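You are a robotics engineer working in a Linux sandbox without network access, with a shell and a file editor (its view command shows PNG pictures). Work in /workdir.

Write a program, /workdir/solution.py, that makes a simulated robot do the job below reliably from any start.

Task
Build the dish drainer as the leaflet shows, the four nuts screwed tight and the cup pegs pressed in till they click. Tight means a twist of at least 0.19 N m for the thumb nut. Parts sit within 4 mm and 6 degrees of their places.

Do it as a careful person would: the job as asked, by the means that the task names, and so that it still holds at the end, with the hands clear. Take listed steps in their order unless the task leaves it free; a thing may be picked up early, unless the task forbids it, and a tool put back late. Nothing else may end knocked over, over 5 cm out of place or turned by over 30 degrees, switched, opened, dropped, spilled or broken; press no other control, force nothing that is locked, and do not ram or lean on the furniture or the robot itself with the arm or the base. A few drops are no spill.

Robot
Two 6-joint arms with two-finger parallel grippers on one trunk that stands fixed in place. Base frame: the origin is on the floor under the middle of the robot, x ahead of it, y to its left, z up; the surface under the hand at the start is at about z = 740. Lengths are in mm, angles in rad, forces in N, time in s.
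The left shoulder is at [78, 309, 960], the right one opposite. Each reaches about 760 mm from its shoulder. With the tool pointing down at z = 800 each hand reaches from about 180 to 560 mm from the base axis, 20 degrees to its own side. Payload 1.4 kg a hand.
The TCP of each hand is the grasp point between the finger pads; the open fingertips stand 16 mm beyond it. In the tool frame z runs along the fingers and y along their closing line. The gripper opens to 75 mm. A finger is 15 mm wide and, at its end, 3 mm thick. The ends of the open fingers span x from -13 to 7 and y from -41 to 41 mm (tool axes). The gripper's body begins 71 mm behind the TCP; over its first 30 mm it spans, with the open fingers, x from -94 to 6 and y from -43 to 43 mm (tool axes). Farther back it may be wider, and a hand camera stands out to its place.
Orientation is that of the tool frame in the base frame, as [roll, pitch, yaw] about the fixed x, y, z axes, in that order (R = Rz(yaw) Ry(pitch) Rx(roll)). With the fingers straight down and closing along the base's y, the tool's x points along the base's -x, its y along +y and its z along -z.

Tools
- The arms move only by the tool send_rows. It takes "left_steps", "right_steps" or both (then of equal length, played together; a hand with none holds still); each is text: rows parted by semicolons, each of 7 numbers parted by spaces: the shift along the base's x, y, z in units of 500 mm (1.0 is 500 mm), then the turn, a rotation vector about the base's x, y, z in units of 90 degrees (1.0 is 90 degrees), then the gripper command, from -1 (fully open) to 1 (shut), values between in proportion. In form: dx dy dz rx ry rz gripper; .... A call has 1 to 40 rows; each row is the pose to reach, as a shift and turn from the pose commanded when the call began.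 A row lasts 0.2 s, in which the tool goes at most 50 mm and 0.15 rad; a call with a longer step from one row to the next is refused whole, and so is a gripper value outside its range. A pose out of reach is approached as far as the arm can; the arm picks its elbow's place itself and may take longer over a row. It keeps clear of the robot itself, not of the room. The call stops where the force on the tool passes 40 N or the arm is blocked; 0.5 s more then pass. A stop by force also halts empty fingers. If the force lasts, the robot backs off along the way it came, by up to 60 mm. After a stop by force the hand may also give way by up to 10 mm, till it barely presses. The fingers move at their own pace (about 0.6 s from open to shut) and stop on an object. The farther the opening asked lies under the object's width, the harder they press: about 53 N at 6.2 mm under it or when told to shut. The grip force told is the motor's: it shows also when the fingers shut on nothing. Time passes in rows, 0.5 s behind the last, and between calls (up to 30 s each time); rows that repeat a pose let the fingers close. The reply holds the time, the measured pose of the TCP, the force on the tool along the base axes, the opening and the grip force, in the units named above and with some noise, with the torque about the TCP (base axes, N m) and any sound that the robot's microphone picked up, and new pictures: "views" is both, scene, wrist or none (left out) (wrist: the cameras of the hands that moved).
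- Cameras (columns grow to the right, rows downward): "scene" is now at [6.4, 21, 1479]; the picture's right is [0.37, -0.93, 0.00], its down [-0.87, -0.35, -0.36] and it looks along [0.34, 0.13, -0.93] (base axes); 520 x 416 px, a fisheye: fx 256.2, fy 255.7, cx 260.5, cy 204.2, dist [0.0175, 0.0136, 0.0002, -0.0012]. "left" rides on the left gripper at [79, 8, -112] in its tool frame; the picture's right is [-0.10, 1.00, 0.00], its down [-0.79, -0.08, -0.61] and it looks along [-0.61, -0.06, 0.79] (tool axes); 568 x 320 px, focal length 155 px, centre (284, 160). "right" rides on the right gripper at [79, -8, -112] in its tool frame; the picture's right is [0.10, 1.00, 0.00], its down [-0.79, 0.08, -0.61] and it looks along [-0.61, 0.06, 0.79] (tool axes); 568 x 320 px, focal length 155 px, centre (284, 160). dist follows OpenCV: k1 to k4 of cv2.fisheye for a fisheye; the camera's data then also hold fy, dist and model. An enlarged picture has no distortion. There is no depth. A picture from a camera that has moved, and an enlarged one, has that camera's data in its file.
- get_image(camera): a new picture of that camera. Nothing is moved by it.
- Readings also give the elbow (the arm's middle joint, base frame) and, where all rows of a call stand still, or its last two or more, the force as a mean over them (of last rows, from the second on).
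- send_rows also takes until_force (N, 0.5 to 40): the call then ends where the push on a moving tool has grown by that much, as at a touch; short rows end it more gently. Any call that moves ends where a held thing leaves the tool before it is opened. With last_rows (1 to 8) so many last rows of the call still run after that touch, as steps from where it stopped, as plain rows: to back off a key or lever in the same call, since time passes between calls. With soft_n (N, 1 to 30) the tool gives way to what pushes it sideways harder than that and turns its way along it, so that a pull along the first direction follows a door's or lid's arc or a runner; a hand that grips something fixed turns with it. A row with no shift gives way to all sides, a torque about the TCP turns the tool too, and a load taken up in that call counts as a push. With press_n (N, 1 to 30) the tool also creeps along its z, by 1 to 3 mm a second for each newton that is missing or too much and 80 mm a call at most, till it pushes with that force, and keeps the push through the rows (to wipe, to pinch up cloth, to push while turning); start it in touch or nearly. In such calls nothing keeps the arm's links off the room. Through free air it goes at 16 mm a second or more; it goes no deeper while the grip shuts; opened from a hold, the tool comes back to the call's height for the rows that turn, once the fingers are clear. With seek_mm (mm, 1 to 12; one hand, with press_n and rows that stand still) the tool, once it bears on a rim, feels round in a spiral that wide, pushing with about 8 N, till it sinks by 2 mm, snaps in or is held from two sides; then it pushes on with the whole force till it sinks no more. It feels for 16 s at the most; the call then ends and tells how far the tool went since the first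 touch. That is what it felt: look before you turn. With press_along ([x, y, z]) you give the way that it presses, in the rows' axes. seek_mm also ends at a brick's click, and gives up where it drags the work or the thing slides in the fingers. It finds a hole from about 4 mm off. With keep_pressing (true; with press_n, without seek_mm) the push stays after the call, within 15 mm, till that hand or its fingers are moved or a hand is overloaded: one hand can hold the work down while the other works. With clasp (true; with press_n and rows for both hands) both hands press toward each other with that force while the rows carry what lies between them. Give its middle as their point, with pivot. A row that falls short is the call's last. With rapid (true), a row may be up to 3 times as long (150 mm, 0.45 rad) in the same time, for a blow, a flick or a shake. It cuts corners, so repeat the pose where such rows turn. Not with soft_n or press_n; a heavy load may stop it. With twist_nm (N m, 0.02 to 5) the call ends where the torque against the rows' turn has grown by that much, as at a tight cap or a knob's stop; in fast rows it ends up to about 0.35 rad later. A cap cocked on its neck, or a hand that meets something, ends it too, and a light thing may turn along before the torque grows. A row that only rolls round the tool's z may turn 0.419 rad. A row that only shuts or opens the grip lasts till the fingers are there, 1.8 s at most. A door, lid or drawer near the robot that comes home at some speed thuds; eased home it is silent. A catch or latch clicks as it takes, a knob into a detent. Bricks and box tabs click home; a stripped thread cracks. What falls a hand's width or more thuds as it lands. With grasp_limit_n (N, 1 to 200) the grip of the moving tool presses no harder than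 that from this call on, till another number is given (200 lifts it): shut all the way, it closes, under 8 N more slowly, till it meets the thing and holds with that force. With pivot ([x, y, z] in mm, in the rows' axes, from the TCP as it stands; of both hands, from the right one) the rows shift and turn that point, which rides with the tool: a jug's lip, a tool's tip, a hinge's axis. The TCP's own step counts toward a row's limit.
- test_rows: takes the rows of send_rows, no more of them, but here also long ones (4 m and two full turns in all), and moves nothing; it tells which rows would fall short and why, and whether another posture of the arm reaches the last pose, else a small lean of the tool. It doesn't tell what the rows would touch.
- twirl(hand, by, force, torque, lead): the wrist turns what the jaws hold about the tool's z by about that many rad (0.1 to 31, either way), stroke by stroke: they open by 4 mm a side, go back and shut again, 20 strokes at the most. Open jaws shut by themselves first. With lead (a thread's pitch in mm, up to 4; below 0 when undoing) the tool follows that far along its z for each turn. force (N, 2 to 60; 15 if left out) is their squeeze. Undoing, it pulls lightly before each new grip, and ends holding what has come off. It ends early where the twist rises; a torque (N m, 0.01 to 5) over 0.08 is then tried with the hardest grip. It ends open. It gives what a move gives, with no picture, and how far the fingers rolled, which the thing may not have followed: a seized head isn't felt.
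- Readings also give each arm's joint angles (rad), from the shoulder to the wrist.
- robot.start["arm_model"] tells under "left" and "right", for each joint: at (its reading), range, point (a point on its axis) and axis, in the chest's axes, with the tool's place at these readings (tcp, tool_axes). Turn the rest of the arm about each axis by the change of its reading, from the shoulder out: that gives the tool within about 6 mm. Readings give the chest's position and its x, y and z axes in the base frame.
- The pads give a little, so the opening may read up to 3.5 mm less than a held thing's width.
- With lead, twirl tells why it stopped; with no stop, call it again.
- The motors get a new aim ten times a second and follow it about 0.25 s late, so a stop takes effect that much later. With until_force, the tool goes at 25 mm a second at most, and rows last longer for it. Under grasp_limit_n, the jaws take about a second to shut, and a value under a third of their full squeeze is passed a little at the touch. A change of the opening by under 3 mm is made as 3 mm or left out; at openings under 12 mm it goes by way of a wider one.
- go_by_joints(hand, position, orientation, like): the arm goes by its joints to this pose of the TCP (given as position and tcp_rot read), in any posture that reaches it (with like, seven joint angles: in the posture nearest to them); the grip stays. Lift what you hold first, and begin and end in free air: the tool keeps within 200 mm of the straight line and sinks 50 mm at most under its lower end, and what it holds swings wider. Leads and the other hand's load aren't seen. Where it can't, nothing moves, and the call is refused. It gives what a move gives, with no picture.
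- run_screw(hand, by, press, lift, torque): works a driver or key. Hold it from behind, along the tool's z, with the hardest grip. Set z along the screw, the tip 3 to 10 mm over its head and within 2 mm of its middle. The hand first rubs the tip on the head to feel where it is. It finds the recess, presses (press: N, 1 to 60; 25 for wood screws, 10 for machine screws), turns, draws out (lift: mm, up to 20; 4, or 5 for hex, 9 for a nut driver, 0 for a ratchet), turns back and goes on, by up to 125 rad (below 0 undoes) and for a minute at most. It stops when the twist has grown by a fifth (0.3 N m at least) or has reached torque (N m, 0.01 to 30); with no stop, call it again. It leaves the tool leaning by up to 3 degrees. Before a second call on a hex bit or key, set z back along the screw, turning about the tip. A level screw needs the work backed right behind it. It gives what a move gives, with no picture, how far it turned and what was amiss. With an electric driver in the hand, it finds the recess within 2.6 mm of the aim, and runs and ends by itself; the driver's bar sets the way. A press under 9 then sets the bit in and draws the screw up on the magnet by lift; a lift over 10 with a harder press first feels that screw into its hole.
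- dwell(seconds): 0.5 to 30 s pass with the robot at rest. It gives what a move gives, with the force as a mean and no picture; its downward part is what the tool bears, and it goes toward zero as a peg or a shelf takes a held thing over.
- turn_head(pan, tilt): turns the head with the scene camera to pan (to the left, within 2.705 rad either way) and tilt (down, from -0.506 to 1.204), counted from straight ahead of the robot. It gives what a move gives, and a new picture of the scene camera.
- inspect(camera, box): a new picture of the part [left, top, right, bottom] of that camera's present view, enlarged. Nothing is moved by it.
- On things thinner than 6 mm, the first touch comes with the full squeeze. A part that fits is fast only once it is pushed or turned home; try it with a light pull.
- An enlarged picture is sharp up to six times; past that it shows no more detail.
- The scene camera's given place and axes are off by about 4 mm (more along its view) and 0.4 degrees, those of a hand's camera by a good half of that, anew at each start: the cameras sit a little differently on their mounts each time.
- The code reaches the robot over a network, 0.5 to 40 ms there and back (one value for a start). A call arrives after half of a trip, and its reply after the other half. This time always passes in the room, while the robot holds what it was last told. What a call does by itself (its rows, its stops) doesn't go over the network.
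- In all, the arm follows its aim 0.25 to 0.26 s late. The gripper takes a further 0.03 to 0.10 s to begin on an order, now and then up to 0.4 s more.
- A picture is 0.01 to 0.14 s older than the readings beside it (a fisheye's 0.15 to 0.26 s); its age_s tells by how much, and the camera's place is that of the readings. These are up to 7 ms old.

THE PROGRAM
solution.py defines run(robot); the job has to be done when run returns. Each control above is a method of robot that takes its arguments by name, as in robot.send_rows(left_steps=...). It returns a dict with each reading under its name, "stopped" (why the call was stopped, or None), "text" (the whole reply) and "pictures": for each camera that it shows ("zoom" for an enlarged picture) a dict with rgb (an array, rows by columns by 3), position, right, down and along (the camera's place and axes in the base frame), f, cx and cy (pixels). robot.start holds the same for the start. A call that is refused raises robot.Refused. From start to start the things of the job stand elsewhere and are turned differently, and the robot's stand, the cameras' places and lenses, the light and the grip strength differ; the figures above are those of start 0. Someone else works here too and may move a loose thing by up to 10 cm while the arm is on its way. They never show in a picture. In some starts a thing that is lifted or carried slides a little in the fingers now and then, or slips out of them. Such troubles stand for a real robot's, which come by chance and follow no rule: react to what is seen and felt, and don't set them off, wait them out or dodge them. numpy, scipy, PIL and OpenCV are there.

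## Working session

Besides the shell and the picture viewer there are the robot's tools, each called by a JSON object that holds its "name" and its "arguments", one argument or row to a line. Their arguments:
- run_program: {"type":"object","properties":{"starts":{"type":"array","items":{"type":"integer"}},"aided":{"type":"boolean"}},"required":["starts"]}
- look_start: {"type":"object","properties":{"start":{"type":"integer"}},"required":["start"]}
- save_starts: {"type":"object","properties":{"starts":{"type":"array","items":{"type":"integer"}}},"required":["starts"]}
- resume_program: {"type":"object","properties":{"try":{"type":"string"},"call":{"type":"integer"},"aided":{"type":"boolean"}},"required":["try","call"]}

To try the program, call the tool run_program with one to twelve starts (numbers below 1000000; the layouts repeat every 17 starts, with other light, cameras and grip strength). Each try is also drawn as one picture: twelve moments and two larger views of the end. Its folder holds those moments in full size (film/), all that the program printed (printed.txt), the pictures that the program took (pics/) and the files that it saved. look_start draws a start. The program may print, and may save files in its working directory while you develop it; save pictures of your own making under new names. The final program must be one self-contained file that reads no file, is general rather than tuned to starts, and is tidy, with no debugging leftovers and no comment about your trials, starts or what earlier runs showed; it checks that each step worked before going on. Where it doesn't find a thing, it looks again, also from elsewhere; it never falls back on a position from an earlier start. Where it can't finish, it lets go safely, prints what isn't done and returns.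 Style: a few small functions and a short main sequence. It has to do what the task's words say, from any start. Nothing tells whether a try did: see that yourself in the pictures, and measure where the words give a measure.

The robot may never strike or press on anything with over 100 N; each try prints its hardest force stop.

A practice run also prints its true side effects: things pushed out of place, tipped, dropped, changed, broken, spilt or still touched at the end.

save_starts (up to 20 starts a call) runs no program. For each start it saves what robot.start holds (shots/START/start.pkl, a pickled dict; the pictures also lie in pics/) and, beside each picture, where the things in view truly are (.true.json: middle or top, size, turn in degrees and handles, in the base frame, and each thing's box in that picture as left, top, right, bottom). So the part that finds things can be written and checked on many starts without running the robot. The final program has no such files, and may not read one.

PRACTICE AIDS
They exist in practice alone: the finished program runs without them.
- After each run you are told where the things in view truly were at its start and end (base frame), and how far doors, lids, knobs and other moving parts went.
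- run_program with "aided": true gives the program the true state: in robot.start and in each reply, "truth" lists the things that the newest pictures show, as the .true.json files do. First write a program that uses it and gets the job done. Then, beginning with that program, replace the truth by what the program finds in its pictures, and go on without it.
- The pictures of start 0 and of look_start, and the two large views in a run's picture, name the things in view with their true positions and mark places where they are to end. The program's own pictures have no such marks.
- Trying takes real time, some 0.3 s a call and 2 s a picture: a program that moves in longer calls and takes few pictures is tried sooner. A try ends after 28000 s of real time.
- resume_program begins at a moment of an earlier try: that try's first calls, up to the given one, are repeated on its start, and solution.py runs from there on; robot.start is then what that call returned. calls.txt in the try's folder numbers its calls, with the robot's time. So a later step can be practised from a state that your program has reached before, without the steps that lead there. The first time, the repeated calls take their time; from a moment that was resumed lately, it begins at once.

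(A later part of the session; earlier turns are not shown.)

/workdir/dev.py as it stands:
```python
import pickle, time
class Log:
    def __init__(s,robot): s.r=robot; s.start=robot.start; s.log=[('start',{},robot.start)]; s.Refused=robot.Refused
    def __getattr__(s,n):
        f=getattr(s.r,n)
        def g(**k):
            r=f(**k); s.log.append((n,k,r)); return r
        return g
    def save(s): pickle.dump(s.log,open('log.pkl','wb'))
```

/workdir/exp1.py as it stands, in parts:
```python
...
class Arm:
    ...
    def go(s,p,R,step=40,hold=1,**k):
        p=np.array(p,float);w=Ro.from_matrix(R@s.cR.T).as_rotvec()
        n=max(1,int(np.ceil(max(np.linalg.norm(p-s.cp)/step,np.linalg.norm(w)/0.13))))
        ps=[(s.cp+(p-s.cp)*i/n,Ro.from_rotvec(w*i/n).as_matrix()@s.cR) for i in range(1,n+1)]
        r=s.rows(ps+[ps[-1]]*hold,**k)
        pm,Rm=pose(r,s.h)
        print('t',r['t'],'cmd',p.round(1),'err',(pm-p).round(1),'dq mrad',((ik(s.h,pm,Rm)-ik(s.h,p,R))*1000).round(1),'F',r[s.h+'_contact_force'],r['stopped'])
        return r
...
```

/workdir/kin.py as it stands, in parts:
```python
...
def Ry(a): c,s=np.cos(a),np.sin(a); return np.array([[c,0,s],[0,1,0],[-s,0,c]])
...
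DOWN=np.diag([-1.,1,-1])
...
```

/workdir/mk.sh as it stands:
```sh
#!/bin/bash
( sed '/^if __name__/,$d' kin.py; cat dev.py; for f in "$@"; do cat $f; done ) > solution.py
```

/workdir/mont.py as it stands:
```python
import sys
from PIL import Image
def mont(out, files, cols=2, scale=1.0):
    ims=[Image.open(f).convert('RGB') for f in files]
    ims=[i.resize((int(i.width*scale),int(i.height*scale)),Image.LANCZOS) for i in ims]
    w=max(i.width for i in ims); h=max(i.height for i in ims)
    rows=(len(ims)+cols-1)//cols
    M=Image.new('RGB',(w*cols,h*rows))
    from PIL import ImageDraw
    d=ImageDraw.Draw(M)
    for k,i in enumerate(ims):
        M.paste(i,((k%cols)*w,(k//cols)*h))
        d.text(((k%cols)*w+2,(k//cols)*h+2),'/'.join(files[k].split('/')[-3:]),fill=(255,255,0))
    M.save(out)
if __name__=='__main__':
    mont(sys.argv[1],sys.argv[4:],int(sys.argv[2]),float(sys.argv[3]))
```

{"name": "run_program", "arguments": {
  "starts": [0],
  "aided": true
}}

```text
start 0: the program ran to its end; ended at 40 s after 37 calls; force stops 0; side effects: none; picture: runs/004_start0/film.png
truly, at the start (base frame, mm): drainer base middle [475.0, -50.0, 761.0], turned -90.0 degrees; drainer rail middle [548.0, 179.0, 750.0], turned 0.0 degrees; drainer rail middle [256.0, 239.0, 750.0], turned 91.0 degrees; tall hoop middle [508.0, -307.0, 806.0], turned 0.0 degrees; tall hoop middle [466.0, -307.0, 806.0], turned 0.0 degrees; tall hoop middle [424.0, -307.0, 806.0], turned 0.0 degrees; low hoop middle [382.0, -307.0, 788.0], turned 0.0 degrees; low hoop middle [340.0, -308.0, 788.0], turned 0.0 degrees; low hoop middle [298.0, -308.0, 788.0], turned 0.0 degrees; cutlery pot middle [519.0, -424.0, 780.0], turned -160.0 degrees; pot divider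 middle [634.0, -321.0, 790.0], turned 112.0 degrees; thumb nut middle [648.0, -67.0, 747.0], turned -29.0 degrees; thumb nut middle [357.0, 166.0, 747.0], turned 50.0 degrees; thumb nut middle [277.0, 22.0, 747.0], turned 33.0 degrees; thumb nut middle [272.0, -152.0, 747.0], turned 106.0 degrees; cup peg middle [407.0, 302.0, 795.0], turned -89.0 degrees
truly, at the end (base frame, mm): drainer base middle [475.0, -50.0, 761.0], turned -90.0 degrees; drainer rail middle [548.0, 179.0, 750.0], turned 0.0 degrees; drainer rail middle [256.0, 239.0, 750.0], turned 91.0 degrees; tall hoop middle [508.0, -307.0, 806.0], turned 0.0 degrees; tall hoop middle [466.0, -307.0, 806.0], turned 0.0 degrees; tall hoop middle [424.0, -307.0, 806.0], turned 0.0 degrees; low hoop middle [382.0, -307.0, 788.0], turned 0.0 degrees; low hoop middle [340.0, -308.0, 788.0], turned 0.0 degrees; low hoop middle [298.0, -308.0, 788.0], turned 0.0 degrees; cutlery pot middle [519.0, -424.0, 780.0], turned -160.0 degrees; pot divider middle [634.0, -321.0, 790.0], turned 112.0 degrees; thumb nut middle [648.0, -67.0, 747.0], turned -29.0 degrees; thumb nut middle [357.0, 166.0, 747.0], turned 50.0 degrees; thumb nut middle [277.0, 22.0, 747.0], turned 33.0 degrees; thumb nut middle [272.0, -152.0, 747.0], turned 106.0 degrees; cup peg middle [407.0, 302.0, 795.0], turned -89.0 degrees
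950.] err [ 0.1  1.1 -0.5] dq mrad [ 1.3 -1.5  4.1 -5.7 -2.7  1.7] F [2.4, 1.3, 0.8] None
t 14.7 cmd [ 414. -150.  950.] err [ 0.2  0.3 -0.7] dq mrad [-1.2  1.8  0.3 -1.4 -4.1  0.3] F [-4.9, -0.2, -1.2] None
t 15.6 cmd [ 412. -150.  950.] err [-0.1 -0.3 -1.1] dq mrad [-2.4  1.6  2.5 -1.6 -4.8 -3. ] F [3.9, 1.1, 1.3] None
t 16.6 cmd [ 408. -150.  950.] err [-0.3 -0.4 -1.1] dq mrad [-2.2 -0.4  5.5 -3.6 -4.4 -3.8] F [3.9, 0.5, 0.5] None
t 17.5 cmd [ 400. -150.  950.] err [-0.5 -0.8 -1.6] dq mrad [-2.3  1.1  5.5 -2.5 -3.3 -5.9] F [4.1, 1.4, 1.1] None
t 18.4 cmd [ 400. -149.  950.] err [-0.3 -0.6 -0.9] dq mrad [-2.5 -0.5  4.8 -2.9 -4.4 -6.1] F [-0.6, -0.9, -0.9] None
t 19.3 cmd [ 400. -148.  950.] err [ 0.1 -0.5  0. ] dq mrad [-2.6 -2.   3.1 -2.8 -4.3 -6.2] F [-3.4, -1.8, -0.9] None
t 20.2 cmd [ 400. -146.  950.] err [ 0.5 -0.3  0.1] dq mrad [-2.5  0.  -0.5 -1.3 -4.3 -6.1] F [-3.6, -2.6, -1.7] None
t 21.1 cmd [ 400. -142.  950.] err [ 0.1 -0.3  0.4] dq mrad [-2.  -3.9  4.1 -3.8 -3.5 -3.6] F [-3.0, -2.1, -0.6] None
t 22.1 cmd [ 400. -134.  950.] err [0.1 0.1 0.6] dq mrad [-0.9 -3.1  2.1 -2.7 -3.4 -4.5] F [-3.5, -1.5, -1.3] None
t 23.0 cmd [ 400. -135.  950.] err [ 0.6  0.4 -0.1] dq mrad [-1.2  1.4 -1.8 -1.4 -4.2 -2.8] F [-2.7, -1.2, -0.7] None
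t 23.9 cmd [ 400. -136.  950.] err [ 0.2  0.7 -0.6] dq mrad [-0.7  2.  -0.4 -1.5 -5.  -0.1] F [3.4, 0.8, 0.6] None
t 24.8 cmd [ 400. -138.  950.] err [-0.7  1.3 -0.7] dq mrad [ 1.7  0.7  2.2 -1.6 -4.5  2.3] F [4.2, 2.0, 0.9] None
t 25.8 cmd [ 400. -142.  950.] err [-0.5  0.8 -0.4] dq mrad [ 0.3  0.6  1.1 -0.4 -4.5  1.9] F [3.2, 1.7, 0.5] None
t 26.7 cmd [ 400. -150.  950.] err [-1.5  0.9 -0.8] dq mrad [ 1.9 -0.6  5.1 -0.3 -3.3  3.5] F [3.2, 2.0, 0.6] None
real 6.583400249481201
t 28.2 cmd [400. -80. 850.] err [-0.4 -0.3  0.6] dq mrad [-2.2 -2.4  2.2  0.  -6.3 -5.8] F [-1.2, -1.1, 0.6] None
real 7.375605583190918
real 7.575209617614746
t 29.4 cmd [450. -80. 820.] err [0.4 0.1 0.1] dq mrad [-2.3  1.  -1.9  0.2 -5.9 -0.7] F [-3.5, -1.6, -0.1] None
t 31.3 cmd [450. -80. 820.] err [ 0.4 -0.1 -0.4] dq mrad [-0.6  2.1 -2.4  0.4  0.4  1. ] F [-3.5, -1.3, -0.3] None
t 33.1 cmd [450. -80. 820.] err [ 0.3  0.1 -0.2] dq mrad [-0.7  0.8 -0.6 -0.8 -1.4  0.9] F [0.3, -0.2, -0.1] None
t 36.2 cmd [450. -80. 900.] err [ 1.4  0.7 -1.1] dq mrad [ -1.3   8.4 -11.1   1.   -1.2   6.1] F [3.1, 1.9, -1.3] None
t 39.5 cmd [550. -80. 950.] err [-0.5 -0.3 -1.2] dq mrad [ 0.2  2.1 -0.6  2.7 -0.6 -6.7] F [-1.0, -1.4, -1.2] None
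real 11.790605545043945
```

```bash
cd /workdir; d=$(ls -d runs/* | tail -1); cat $d/printed.txt; ls $d $d/pics
```

```text
t 1.9 cmd [ 330. -300.  960.] err [-1.1  0.4  0.8] dq mrad [ 1.2 -4.4  2.   2.5 -1.6 -4.4] F [-1.9, 0.4, -1.9] None
t: 1.9
left_position: [274.3, 440.3, 976.3]
left_tcp_rot: [3.133, 0.0, -3.14]
left_contact_force: [0.3, 0.6, -0.3]
left_torque: [0.01, 0.01, -0.01]
left_opening: 75.1
left_finger_force: 0.0
left_joint angles: [-0.494, 0.08, 0.0, 1.756, 1.302, 1.578, -0.49]
left_elbow: [96.1, 320.0, 1223.1]
right_position: [328.9, -299.6, 960.8]
right_tcp_rot: [3.14, 0.0, -3.136]
right_contact_force: [-1.9, 0.4, -1.9]
right_torque: [0.0, 0.01, 0.0]
right_opening: 75.1
right_finger_force: 0.0
right_joint angles: [0.002, 0.157, 0.0, 1.731, 1.251, 1.569, -0.003]
right_elbow: [121.0, -300.2, 1221.1]
right joints allow a turn about the tool's z of: [2.094, -2.094]
chest position: [0.2, 0.2, 960.1]
chest axes: [[1.0, 0.0, 0.0], [0.0, 1.0, 0.0], [0.0, 0.0, 1.0]]
head pan, tilt: [0.38, 1.201]
t 3.7 cmd [ 400. -150.  950.] err [-0.5  1.4  0.2] dq mrad [ 3.1 -2.8  3.2 -3.6 -2.6 -2.5] F [-3.7, -1.0, -1.9] None
t 4.6 cmd [ 400. -150.  950.] err [-0.5  1.4  0.2] dq mrad [ 3.1 -2.8  3.2 -3.6 -2.6 -2.5] F [-3.3, 0.1, -0.8] None
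t 5.5 cmd [ 400. -150.  930.] err [-0.6  0.7  1.1] dq mrad [ 1.1 -2.7 -0.2  1.6 -3.3 -2.5] F [1.1, 0.6, 0.7] None
t 6.4 cmd [ 400. -150.  910.] err [0.  0.9 1.3] dq mrad [ 1.3 -2.3 -2.   1.1 -2.6 -2.3] F [0.1, 0.7, 0.5] None
t 7.3 cmd [ 400. -150.  930.] err [ 0.5  1.1 -1.1] dq mrad [ 0.8  4.9 -2.9 -1.4 -4.1 -2.8] F [-0.4, -0.4, -1.8] None
t 8.3 cmd [ 400. -150.  950.] err [ 0.2  0.6 -1.3] dq mrad [-0.3  2.4  1.7 -3.6 -4.1 -1.9] F [-0.9, -0.3, -2.1] None
t 9.2 cmd [ 401. -150.  950.] err [0.5 0.7 0. ] dq mrad [ 0.2 -0.1 -0.3 -2.9 -2.6 -1.4] F [-3.6, -0.1, -0.9] None
t 10.1 cmd [ 402. -150.  950.] err [-0.5  0.7  0. ] dq mrad [ 1.1 -4.3  6.4 -5.2 -2.6 -0.5] F [-2.9, -1.8, -0.8] None
t 11.0 cmd [ 404. -150.  950.] err [0.2 1.5 0.5] dq mrad [ 2.4 -2.1  0.7 -3.6 -1.9  2.8] F [-3.7, -1.0, -1.2] None
t 11.9 cmd [ 408. -150.  950.] err [0.  1.5 0. ] dq mrad [ 2.5 -3.1  4.3 -6.2 -1.9  2.9] F [-4.2, -0.1, -1.4] None
t 12.9 cmd [ 416. -150.  950.] err [-0.2  1.1 -0.4] dq mrad [ 1.5 -2.9  5.9 -6.1 -2.7  1.9] F [-3.4, -1.5, -1.3] None
t 13.8 cmd [ 415. -150.  950.] err [ 0.1  1.1 -0.5] dq mrad [ 1.3 -1.5  4.1 -5.7 -2.7  1.7] F [2.4, 1.3, 0.8] None
t 14.7 cmd [ 414. -150.  950.] err [ 0.2  0.3 -0.7] dq mrad [-1.2  1.8  0.3 -1.4 -4.1  0.3] F [-4.9, -0.2, -1.2] None
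t 15.6 cmd [ 412. -150.  950.] err [-0.1 -0.3 -1.1] dq mrad [-2.4  1.6  2.5 -1.6 -4.8 -3. ] F [3.9, 1.1, 1.3] None
t 16.6 cmd [ 408. -150.  950.] err [-0.3 -0.4 -1.1] dq mrad [-2.2 -0.4  5.5 -3.6 -4.4 -3.8] F [3.9, 0.5, 0.5] None
t 17.5 cmd [ 400. -150.  950.] err [-0.5 -0.8 -1.6] dq mrad [-2.3  1.1  5.5 -2.5 -3.3 -5.9] F [4.1, 1.4, 1.1] None
t 18.4 cmd [ 400. -149.  950.] err [-0.3 -0.6 -0.9] dq mrad [-2.5 -0.5  4.8 -2.9 -4.4 -6.1] F [-0.6, -0.9, -0.9] None
t 19.3 cmd [ 400. -148.  950.] err [ 0.1 -0.5  0. ] dq mrad [-2.6 -2.   3.1 -2.8 -4.3 -6.2] F [-3.4, -1.8, -0.9] None
t 20.2 cmd [ 400. -146.  950.] err [ 0.5 -0.3  0.1] dq mrad [-2.5  0.  -0.5 -1.3 -4.3 -6.1] F [-3.6, -2.6, -1.7] None
t 21.1 cmd [ 400. -142.  950.] err [ 0.1 -0.3  0.4] dq mrad [-2.  -3.9  4.1 -3.8 -3.5 -3.6] F [-3.0, -2.1, -0.6] None
t 22.1 cmd [ 400. -134.  950.] err [0.1 0.1 0.6] dq mrad [-0.9 -3.1  2.1 -2.7 -3.4 -4.5] F [-3.5, -1.5, -1.3] None
t 23.0 cmd [ 400. -135.  950.] err [ 0.6  0.4 -0.1] dq mrad [-1.2  1.4 -1.8 -1.4 -4.2 -2.8] F [-2.7, -1.2, -0.7] None
t 23.9 cmd [ 400. -136.  950.] err [ 0.2  0.7 -0.6] dq mrad [-0.7  2.  -0.4 -1.5 -5.  -0.1] F [3.4, 0.8, 0.6] None
t 24.8 cmd [ 400. -138.  950.] err [-0.7  1.3 -0.7] dq mrad [ 1.7  0.7  2.2 -1.6 -4.5  2.3] F [4.2, 2.0, 0.9] None
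t 25.8 cmd [ 400. -142.  950.] err [-0.5  0.8 -0.4] dq mrad [ 0.3  0.6  1.1 -0.4 -4.5  1.9] F [3.2, 1.7, 0.5] None
t 26.7 cmd [ 400. -150.  950.] err [-1.5  0.9 -0.8] dq mrad [ 1.9 -0.6  5.1 -0.3 -3.3  3.5] F [3.2, 2.0, 0.6] None
real 6.583400249481201
t 28.2 cmd [400. -80. 850.] err [-0.4 -0.3  0.6] dq mrad [-2.2 -2.4  2.2  0.  -6.3 -5.8] F [-1.2, -1.1, 0.6] None
real 7.375605583190918
real 7.575209617614746
t 29.4 cmd [450. -80. 820.] err [0.4 0.1 0.1] dq mrad [-2.3  1.  -1.9  0.2 -5.9 -0.7] F [-3.5, -1.6, -0.1] None
t 31.3 cmd [450. -80. 820.] err [ 0.4 -0.1 -0.4] dq mrad [-0.6  2.1 -2.4  0.4  0.4  1. ] F [-3.5, -1.3, -0.3] None
t 33.1 cmd [450. -80. 820.] err [ 0.3  0.1 -0.2] dq mrad [-0.7  0.8 -0.6 -0.8 -1.4  0.9] F [0.3, -0.2, -0.1] None
t 36.2 cmd [450. -80. 900.] err [ 1.4  0.7 -1.1] dq mrad [ -1.3   8.4 -11.1   1.   -1.2   6.1] F [3.1, 1.9, -1.3] None
t 39.5 cmd [550. -80. 950.] err [-0.5 -0.3 -1.2] dq mrad [ 0.2  2.1 -0.6  2.7 -0.6 -6.7] F [-1.0, -1.4, -1.2] None
real 11.790605545043945
runs/004_start0:
calls.txt
film
film.png
log.pkl
pics
printed.txt
solution.py

runs/004_start0/pics:
000_left.json
000_left.png
000_right.json
000_right.png
000_scene.json
000_scene.png
002_right.json
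002_right.png
032_right.json
032_right.png
032_scene.json
032_scene.png
033_zoom.json
033_zoom.png
034_zoom.json
034_zoom.png
035_right.json
035_right.png
036_right.json
036_right.png
037_zoom.json
037_zoom.png
038_right.json
038_right.png
039_right.json
039_right.png
039_scene.json
039_scene.png
040_right.json
040_right.png
040_scene.json
040_scene.png
041_zoom.json
041_zoom.png
```

```bash
cd /workdir; P=runs/004_start0/pics; python3 mont.py v/a.png 2 1.35 $P/002_right.png $P/032_right.png $P/035_right.png $P/036_right.png $P/038_right.png $P/039_right.png $P/040_right.png $P/041_zoom.png;  python3 mont.py v/b.png 3 1 $P/033_zoom.png $P/034_zoom.png $P/037_zoom.png $P/032_scene.png $P/039_scene.png $P/040_scene.png; cat $P/033_zoom.json; file $P/033_zoom.png $P/041_zoom.png
```

```text
{"position": [320.5, -88.9, 962.6], "right": [-0.0995, 0.995, 0.0061], "down": [0.7881, 0.075, 0.611], "along": [0.6075, 0.0656, -0.7916], "f": 248.4, "cx": 284.0, "cy": 160.0, "age_s": 0.05}bash: file: command not found
```

View /workdir/v/a.png

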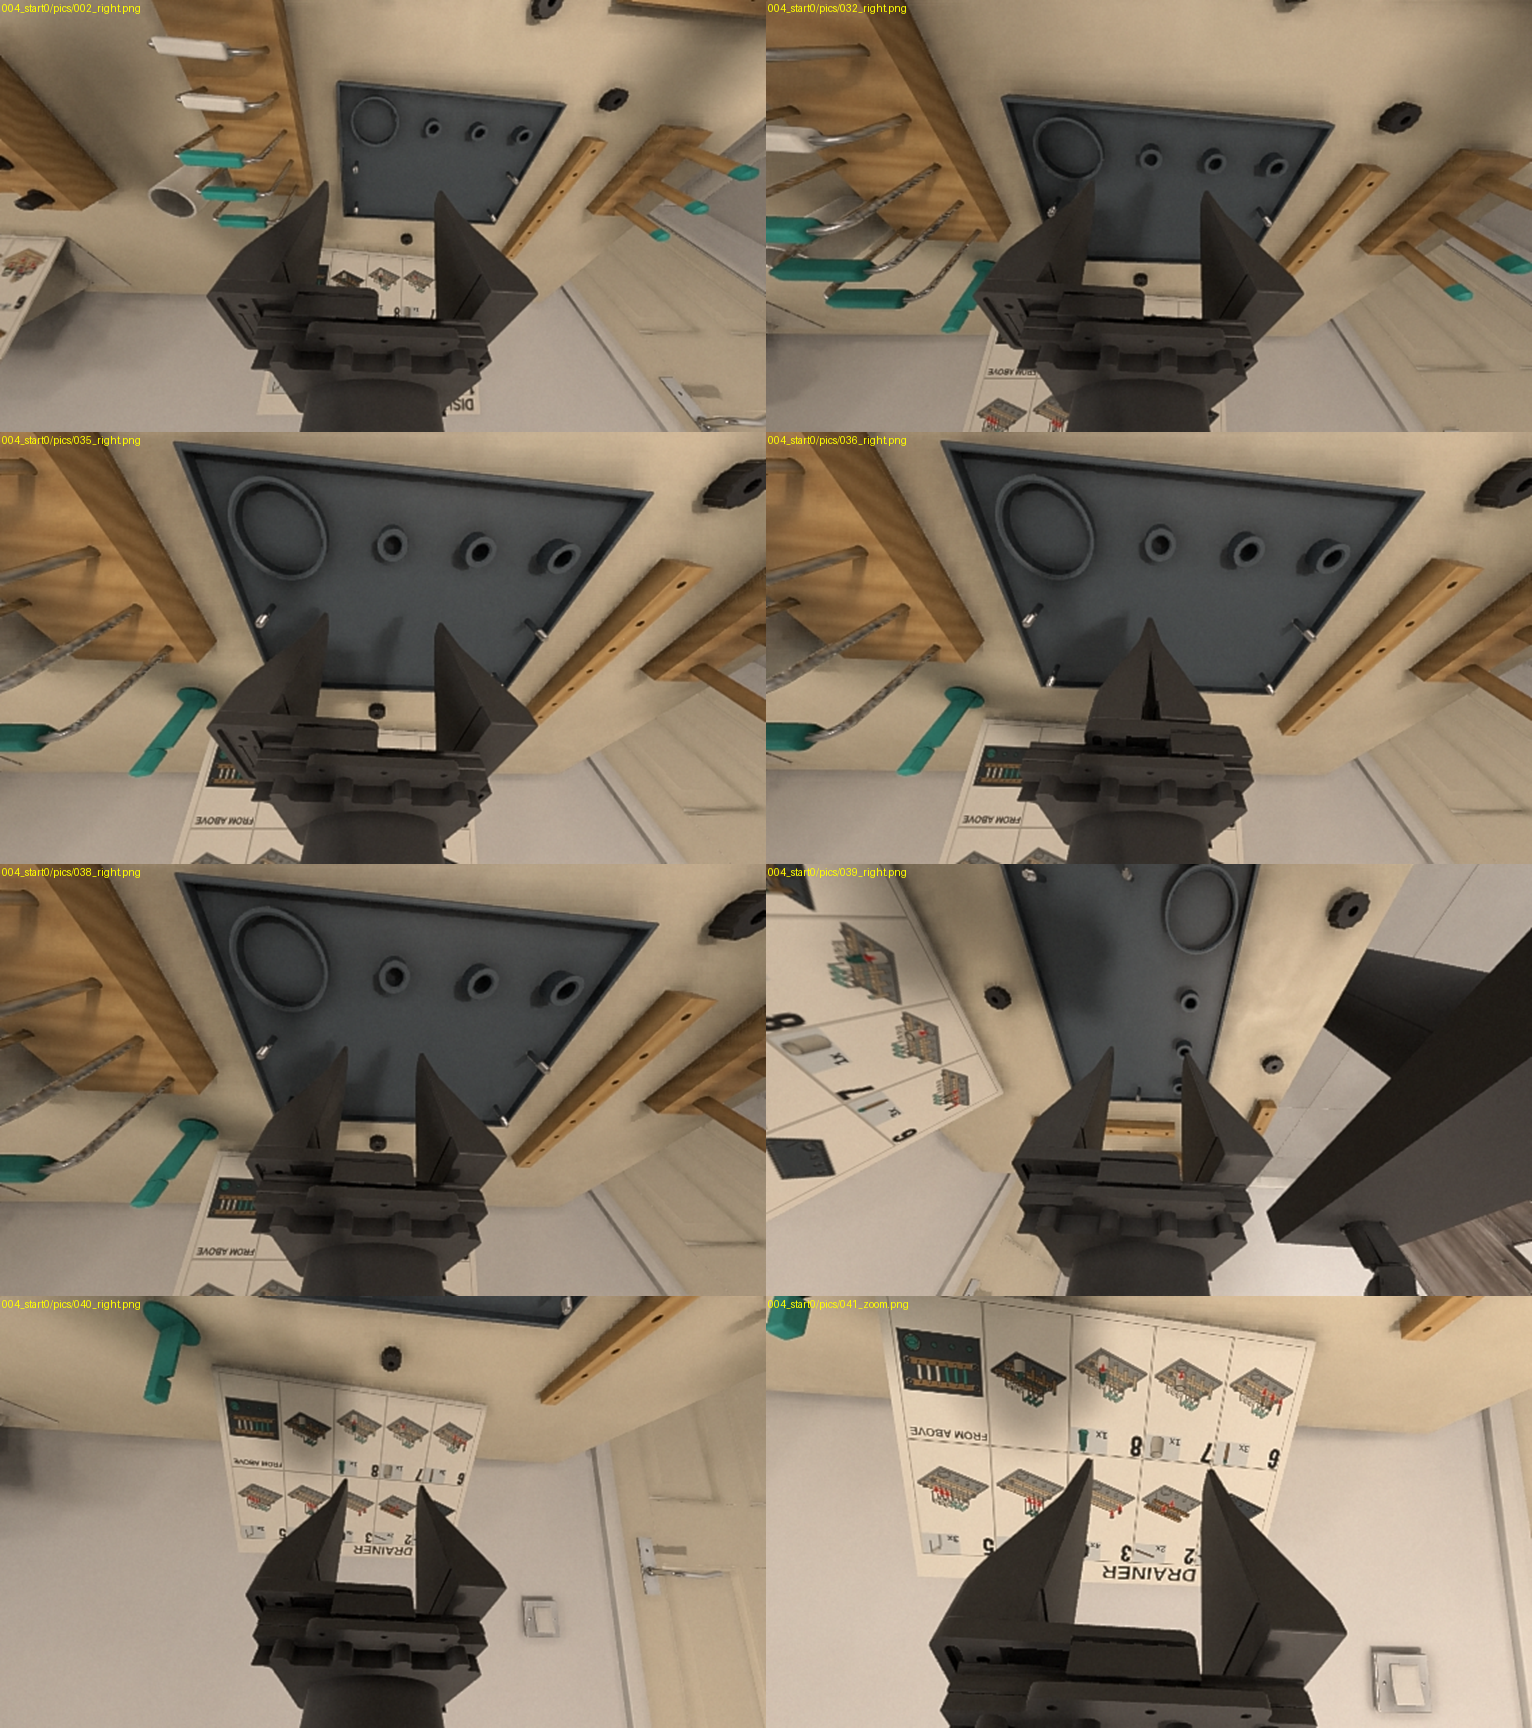

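View /workdir/v/b.png

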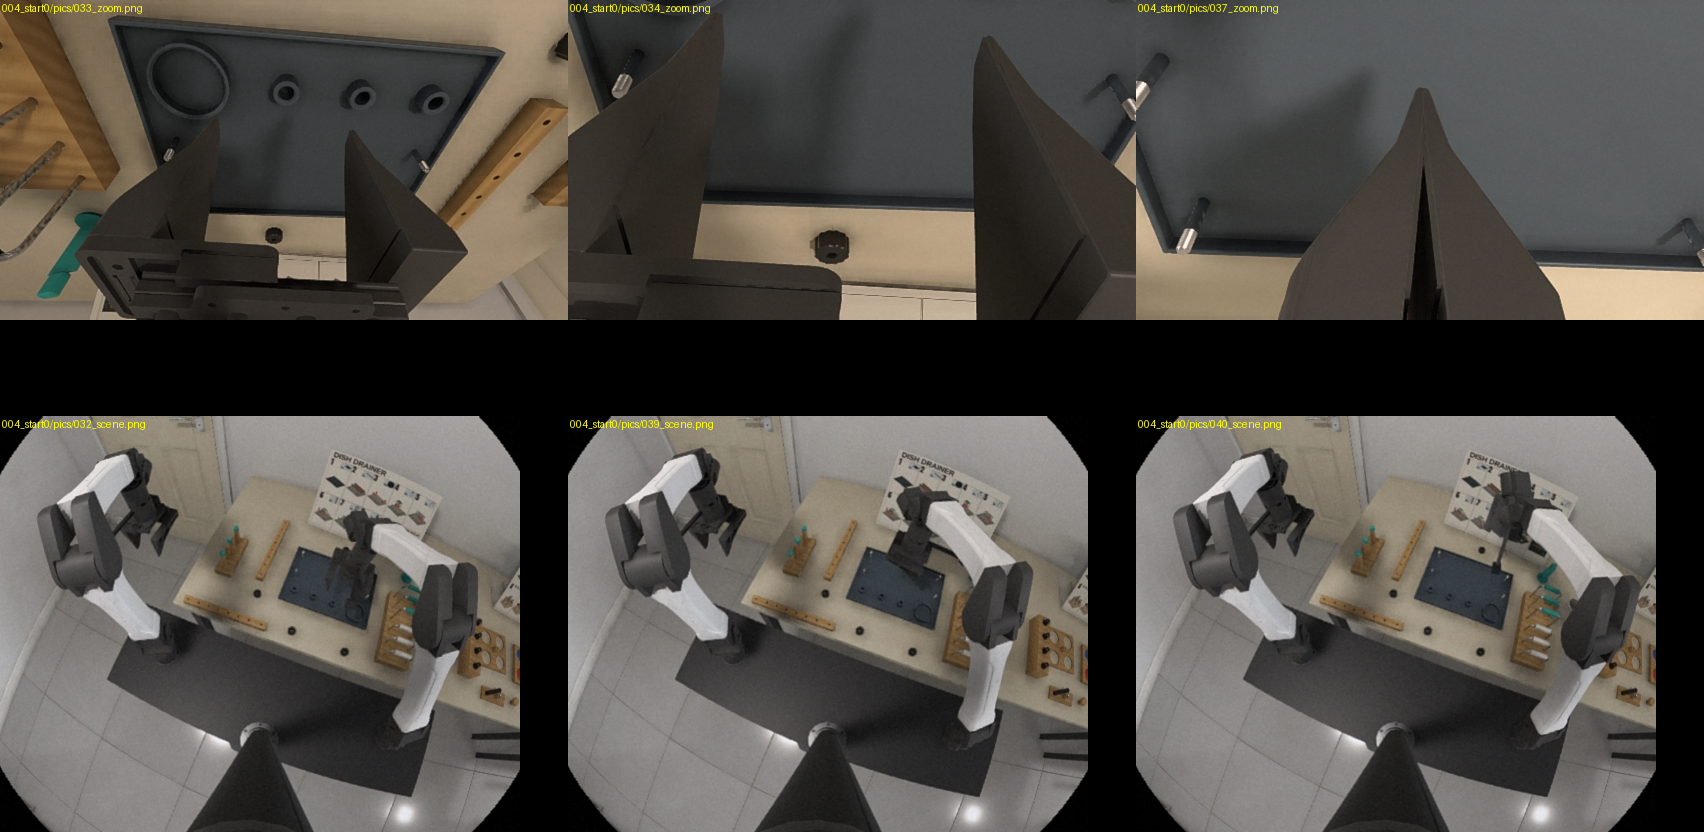

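```bash
cd /workdir; sed -n '1,/^def run/p' exp1.py | sed '$d' > arm0.py; cat >> arm0.py <<'EOF'
def proj(c,P):
    d=np.asarray(P,float)-c['position']; x,y,z=d@c['right'],d@c['down'],d@c['along']
    if c.get('model')=='fisheye':
        r=np.hypot(x,y);th=np.arctan2(r,z);k=c['dist'];td=th*(1+k[0]*th**2+k[1]*th**4+k[2]*th**6+k[3]*th**8)
        return np.stack([c['cx']+c['f']*td*x/r,c['cy']+c['fy']*td*y/r],-1)
    return np.stack([c['cx']+c['f']*x/z,c['cy']+c['f']*y/z],-1)
def zoom(robot,cam,c,P,half):
    u,v=proj(c,P); h=half if cam=='scene' else half*320/568
    H,W=c['rgb'].shape[:2]
    u=np.clip(u,half,W-half);v=np.clip(v,h,H-h)
    return robot.inspect(camera=cam,box=[int(u-half),int(v-h),int(u+half),int(v+h)])['pictures']['zoom']
EOF
cat > exp2.py <<'EOF'
def run(robot):
    robot=Log(robot)
    c=robot.turn_head(pan=0.0,tilt=1.0)['pictures']['scene']
    for P in [(475,-50,750),(475,50,750),(475,-150,750),(256,239,750),(548,179,750),(470,-307,810),(340,-307,790),(519,-424,780),(634,-321,790),(460,302,790),(277,22,747)]:
        zoom(robot,'scene',c,P,60 if P[1] in (-50,239,179) else 35)
    a=Arm(robot,'right')
    a.g=1
    a.go([330,-300,960],DOWN)
    c=a.go([620,-150,870],Ry(-0.7)@DOWN,views='wrist',hold=3)['pictures']['right']
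    robot.inspect(camera='right',box=[200,40,300,100])
    robot.inspect(camera='right',box=[250,60,400,140])
    zoom(robot,'right',c,(634,-321,790),110)
    a.go([450,-150,950],DOWN)
    c=a.go([450,-60,800],DOWN,views='wrist',hold=3)['pictures']['right']
    for P in [(405,-150,750),(405,-70,750),(405,-10,750),(475,-180,770),(555,-180,770),(475,80,770)]:
        zoom(robot,'right',c,P,55)
    # push test: closed fingers inside the ring, pull toward the robot
    a.go([405,-150,800],DOWN,views='wrist',hold=3)
    a.go([405,-150,766],DOWN,views='wrist',hold=3,until_force=8)
    for x in range(395,345,-10):
        a.go([x,-150,766],DOWN,step=5,hold=2)
    a.go([400,-150,900],DOWN,hold=2,views='both')
    robot.save()
EOF
./mk.sh arm0.py exp2.py
```

```text
(no output)
```

{"name": "run_program", "arguments": {
  "starts": [0],
  "aided": true
}}

```text
start 0: the program ran to its end; ended at 23 s after 33 calls; force stops 0; side effects: none; picture: runs/005_start0/film.png
truly, at the start (base frame, mm): drainer base middle [475.0, -50.0, 761.0], turned -90.0 degrees; drainer rail middle [548.0, 179.0, 750.0], turned 0.0 degrees; drainer rail middle [256.0, 239.0, 750.0], turned 91.0 degrees; tall hoop middle [508.0, -307.0, 806.0], turned 0.0 degrees; tall hoop middle [466.0, -307.0, 806.0], turned 0.0 degrees; tall hoop middle [424.0, -307.0, 806.0], turned 0.0 degrees; low hoop middle [382.0, -307.0, 788.0], turned 0.0 degrees; low hoop middle [340.0, -308.0, 788.0], turned 0.0 degrees; low hoop middle [298.0, -308.0, 788.0], turned 0.0 degrees; cutlery pot middle [519.0, -424.0, 780.0], turned -160.0 degrees; pot divider middle [634.0, -321.0, 790.0], turned 112.0 degrees; thumb nut middle [648.0, -67.0, 747.0], turned -29.0 degrees; thumb nut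 middle [357.0, 166.0, 747.0], turned 50.0 degrees; thumb nut middle [277.0, 22.0, 747.0], turned 33.0 degrees; thumb nut middle [272.0, -152.0, 747.0], turned 106.0 degrees; cup peg middle [407.0, 302.0, 795.0], turned -89.0 degrees
truly, at the end (base frame, mm): drainer base middle [469.0, -49.0, 761.0], turned -92.0 degrees; drainer rail middle [548.0, 179.0, 750.0], turned 0.0 degrees; drainer rail middle [256.0, 239.0, 750.0], turned 91.0 degrees; tall hoop middle [508.0, -307.0, 806.0], turned 0.0 degrees; tall hoop middle [466.0, -307.0, 806.0], turned 0.0 degrees; tall hoop middle [424.0, -307.0, 806.0], turned 0.0 degrees; low hoop middle [382.0, -307.0, 788.0], turned 0.0 degrees; low hoop middle [340.0, -308.0, 788.0], turned 0.0 degrees; low hoop middle [298.0, -308.0, 788.0], turned 0.0 degrees; cutlery pot middle [519.0, -424.0, 780.0], turned -160.0 degrees; pot divider middle [634.0, -321.0, 790.0], turned 112.0 degrees; thumb nut middle [648.0, -67.0, 747.0], turned -29.0 degrees; thumb nut middle [357.0, 166.0, 747.0], turned 50.0 degrees; thumb nut middle [277.0, 22.0, 747.0], turned 33.0 degrees; thumb nut middle [272.0, -152.0, 747.0], turned 106.0 degrees; cup peg middle [407.0, 302.0, 795.0], turned -89.0 degrees
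t 3.5 cmd [ 330. -300.  960.] err [-1.  -0.1  0.7] dq mrad [-2.3 -2.1  0.1  4.1 -3.6 -1.9] F [-2.5, -0.2, -0.4] None
t 6.5 cmd [ 620. -150.  870.] err [-1.4  0.1 -1. ] dq mrad [-0.3 -2.6  6.9 -1.4 -5.2 -4. ] F [-4.5, -1.9, 0.5] None
t 8.5 cmd [ 450. -150.  950.] err [ 1.3 -1.3 -1.4] dq mrad [-1.1  4.  -1.8 -2.3  5.9 -4.7] F [2.0, 0.5, -0.1] None
t 10.6 cmd [450. -60. 800.] err [-1.1 -0.7 -0.2] dq mrad [ 0.7 -6.8 13.6 -7.   1.9 -2.8] F [-4.8, -2.7, 0.1] None
t 12.5 cmd [ 405. -150.  800.] err [ 1.  -0.6 -0.9] dq mrad [-0.7  3.4 -2.4 -1.6  4.1  0.9] F [3.1, 1.1, -2.0] None
t 14.9 cmd [ 405. -150.  766.] err [ 0.7 -1.3  0.9] dq mrad [-1.7 -3.6  1.7 -0.5  4.8 -1.1] F [-0.5, 0.4, 1.1] None
t 16.3 cmd [ 395. -150.  766.] err [ 1.2 -1.  -1. ] dq mrad [-1.3  4.1 -3.3 -1.4  4.1 -4.9] F [5.1, 1.3, -0.6] None
t 17.6 cmd [ 385. -150.  766.] err [ 1.6 -1.  -1. ] dq mrad [-1.3  2.9 -1.6 -4.6  5.2 -4.9] F [5.0, 0.8, -1.0] None
t 18.9 cmd [ 375. -150.  766.] err [ 9.6 -1.4 -1.3] dq mrad [ -3.1  -0.4  -0.7 -33.5  21.2  -8.9] F [7.0, 0.5, 0.6] None
t 20.2 cmd [ 365. -150.  766.] err [16.4 -0.3 -0.9] dq mrad [ -3.1  -0.8  -6.3 -51.2  31.6  -9.4] F [6.3, -0.6, 0.4] None
t 21.6 cmd [ 355. -150.  766.] err [22.6  0.6 -1.2] dq mrad [ -3.3  -2.8  -4.9 -76.3  42.5  -8.4] F [7.9, -0.7, 3.5] None
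t 23.3 cmd [ 400. -150.  900.] err [ 1.3 -1.3  1. ] dq mrad [-0.7 -2.  -2.1 -0.   8.7  0.9] F [-2.9, -0.3, -0.6] None
```

```bash
cd /workdir; d=$(ls -d runs/* | tail -1); ls $d/pics/*.png | xargs -n1 basename | tr '\n' ' '
```

```text
000_left.png 000_right.png 000_scene.png 001_scene.png 002_zoom.png 003_zoom.png 004_zoom.png 005_zoom.png 006_zoom.png 007_zoom.png 008_zoom.png 009_zoom.png 010_zoom.png 011_zoom.png 012_zoom.png 014_right.png 016_zoom.png 017_zoom.png 018_zoom.png 020_right.png 021_zoom.png 022_zoom.png 023_zoom.png 024_zoom.png 025_zoom.png 026_zoom.png 027_right.png 029_right.png 036_right.png 036_scene.png 
```

```bash
cd /workdir; P=runs/005_start0/pics; python3 mont.py v/a.png 3 1 $P/014_right.png $P/016_zoom.png $P/017_zoom.png $P/018_zoom.png $P/02[1-6]_zoom.png $P/027_right.png $P/029_right.png;  python3 mont.py v/b.png 3 1 $P/003_zoom.png $P/004_zoom.png $P/007_zoom.png $P/009_zoom.png $P/010_zoom.png $P/011_zoom.png
```

```text
(no output)
```

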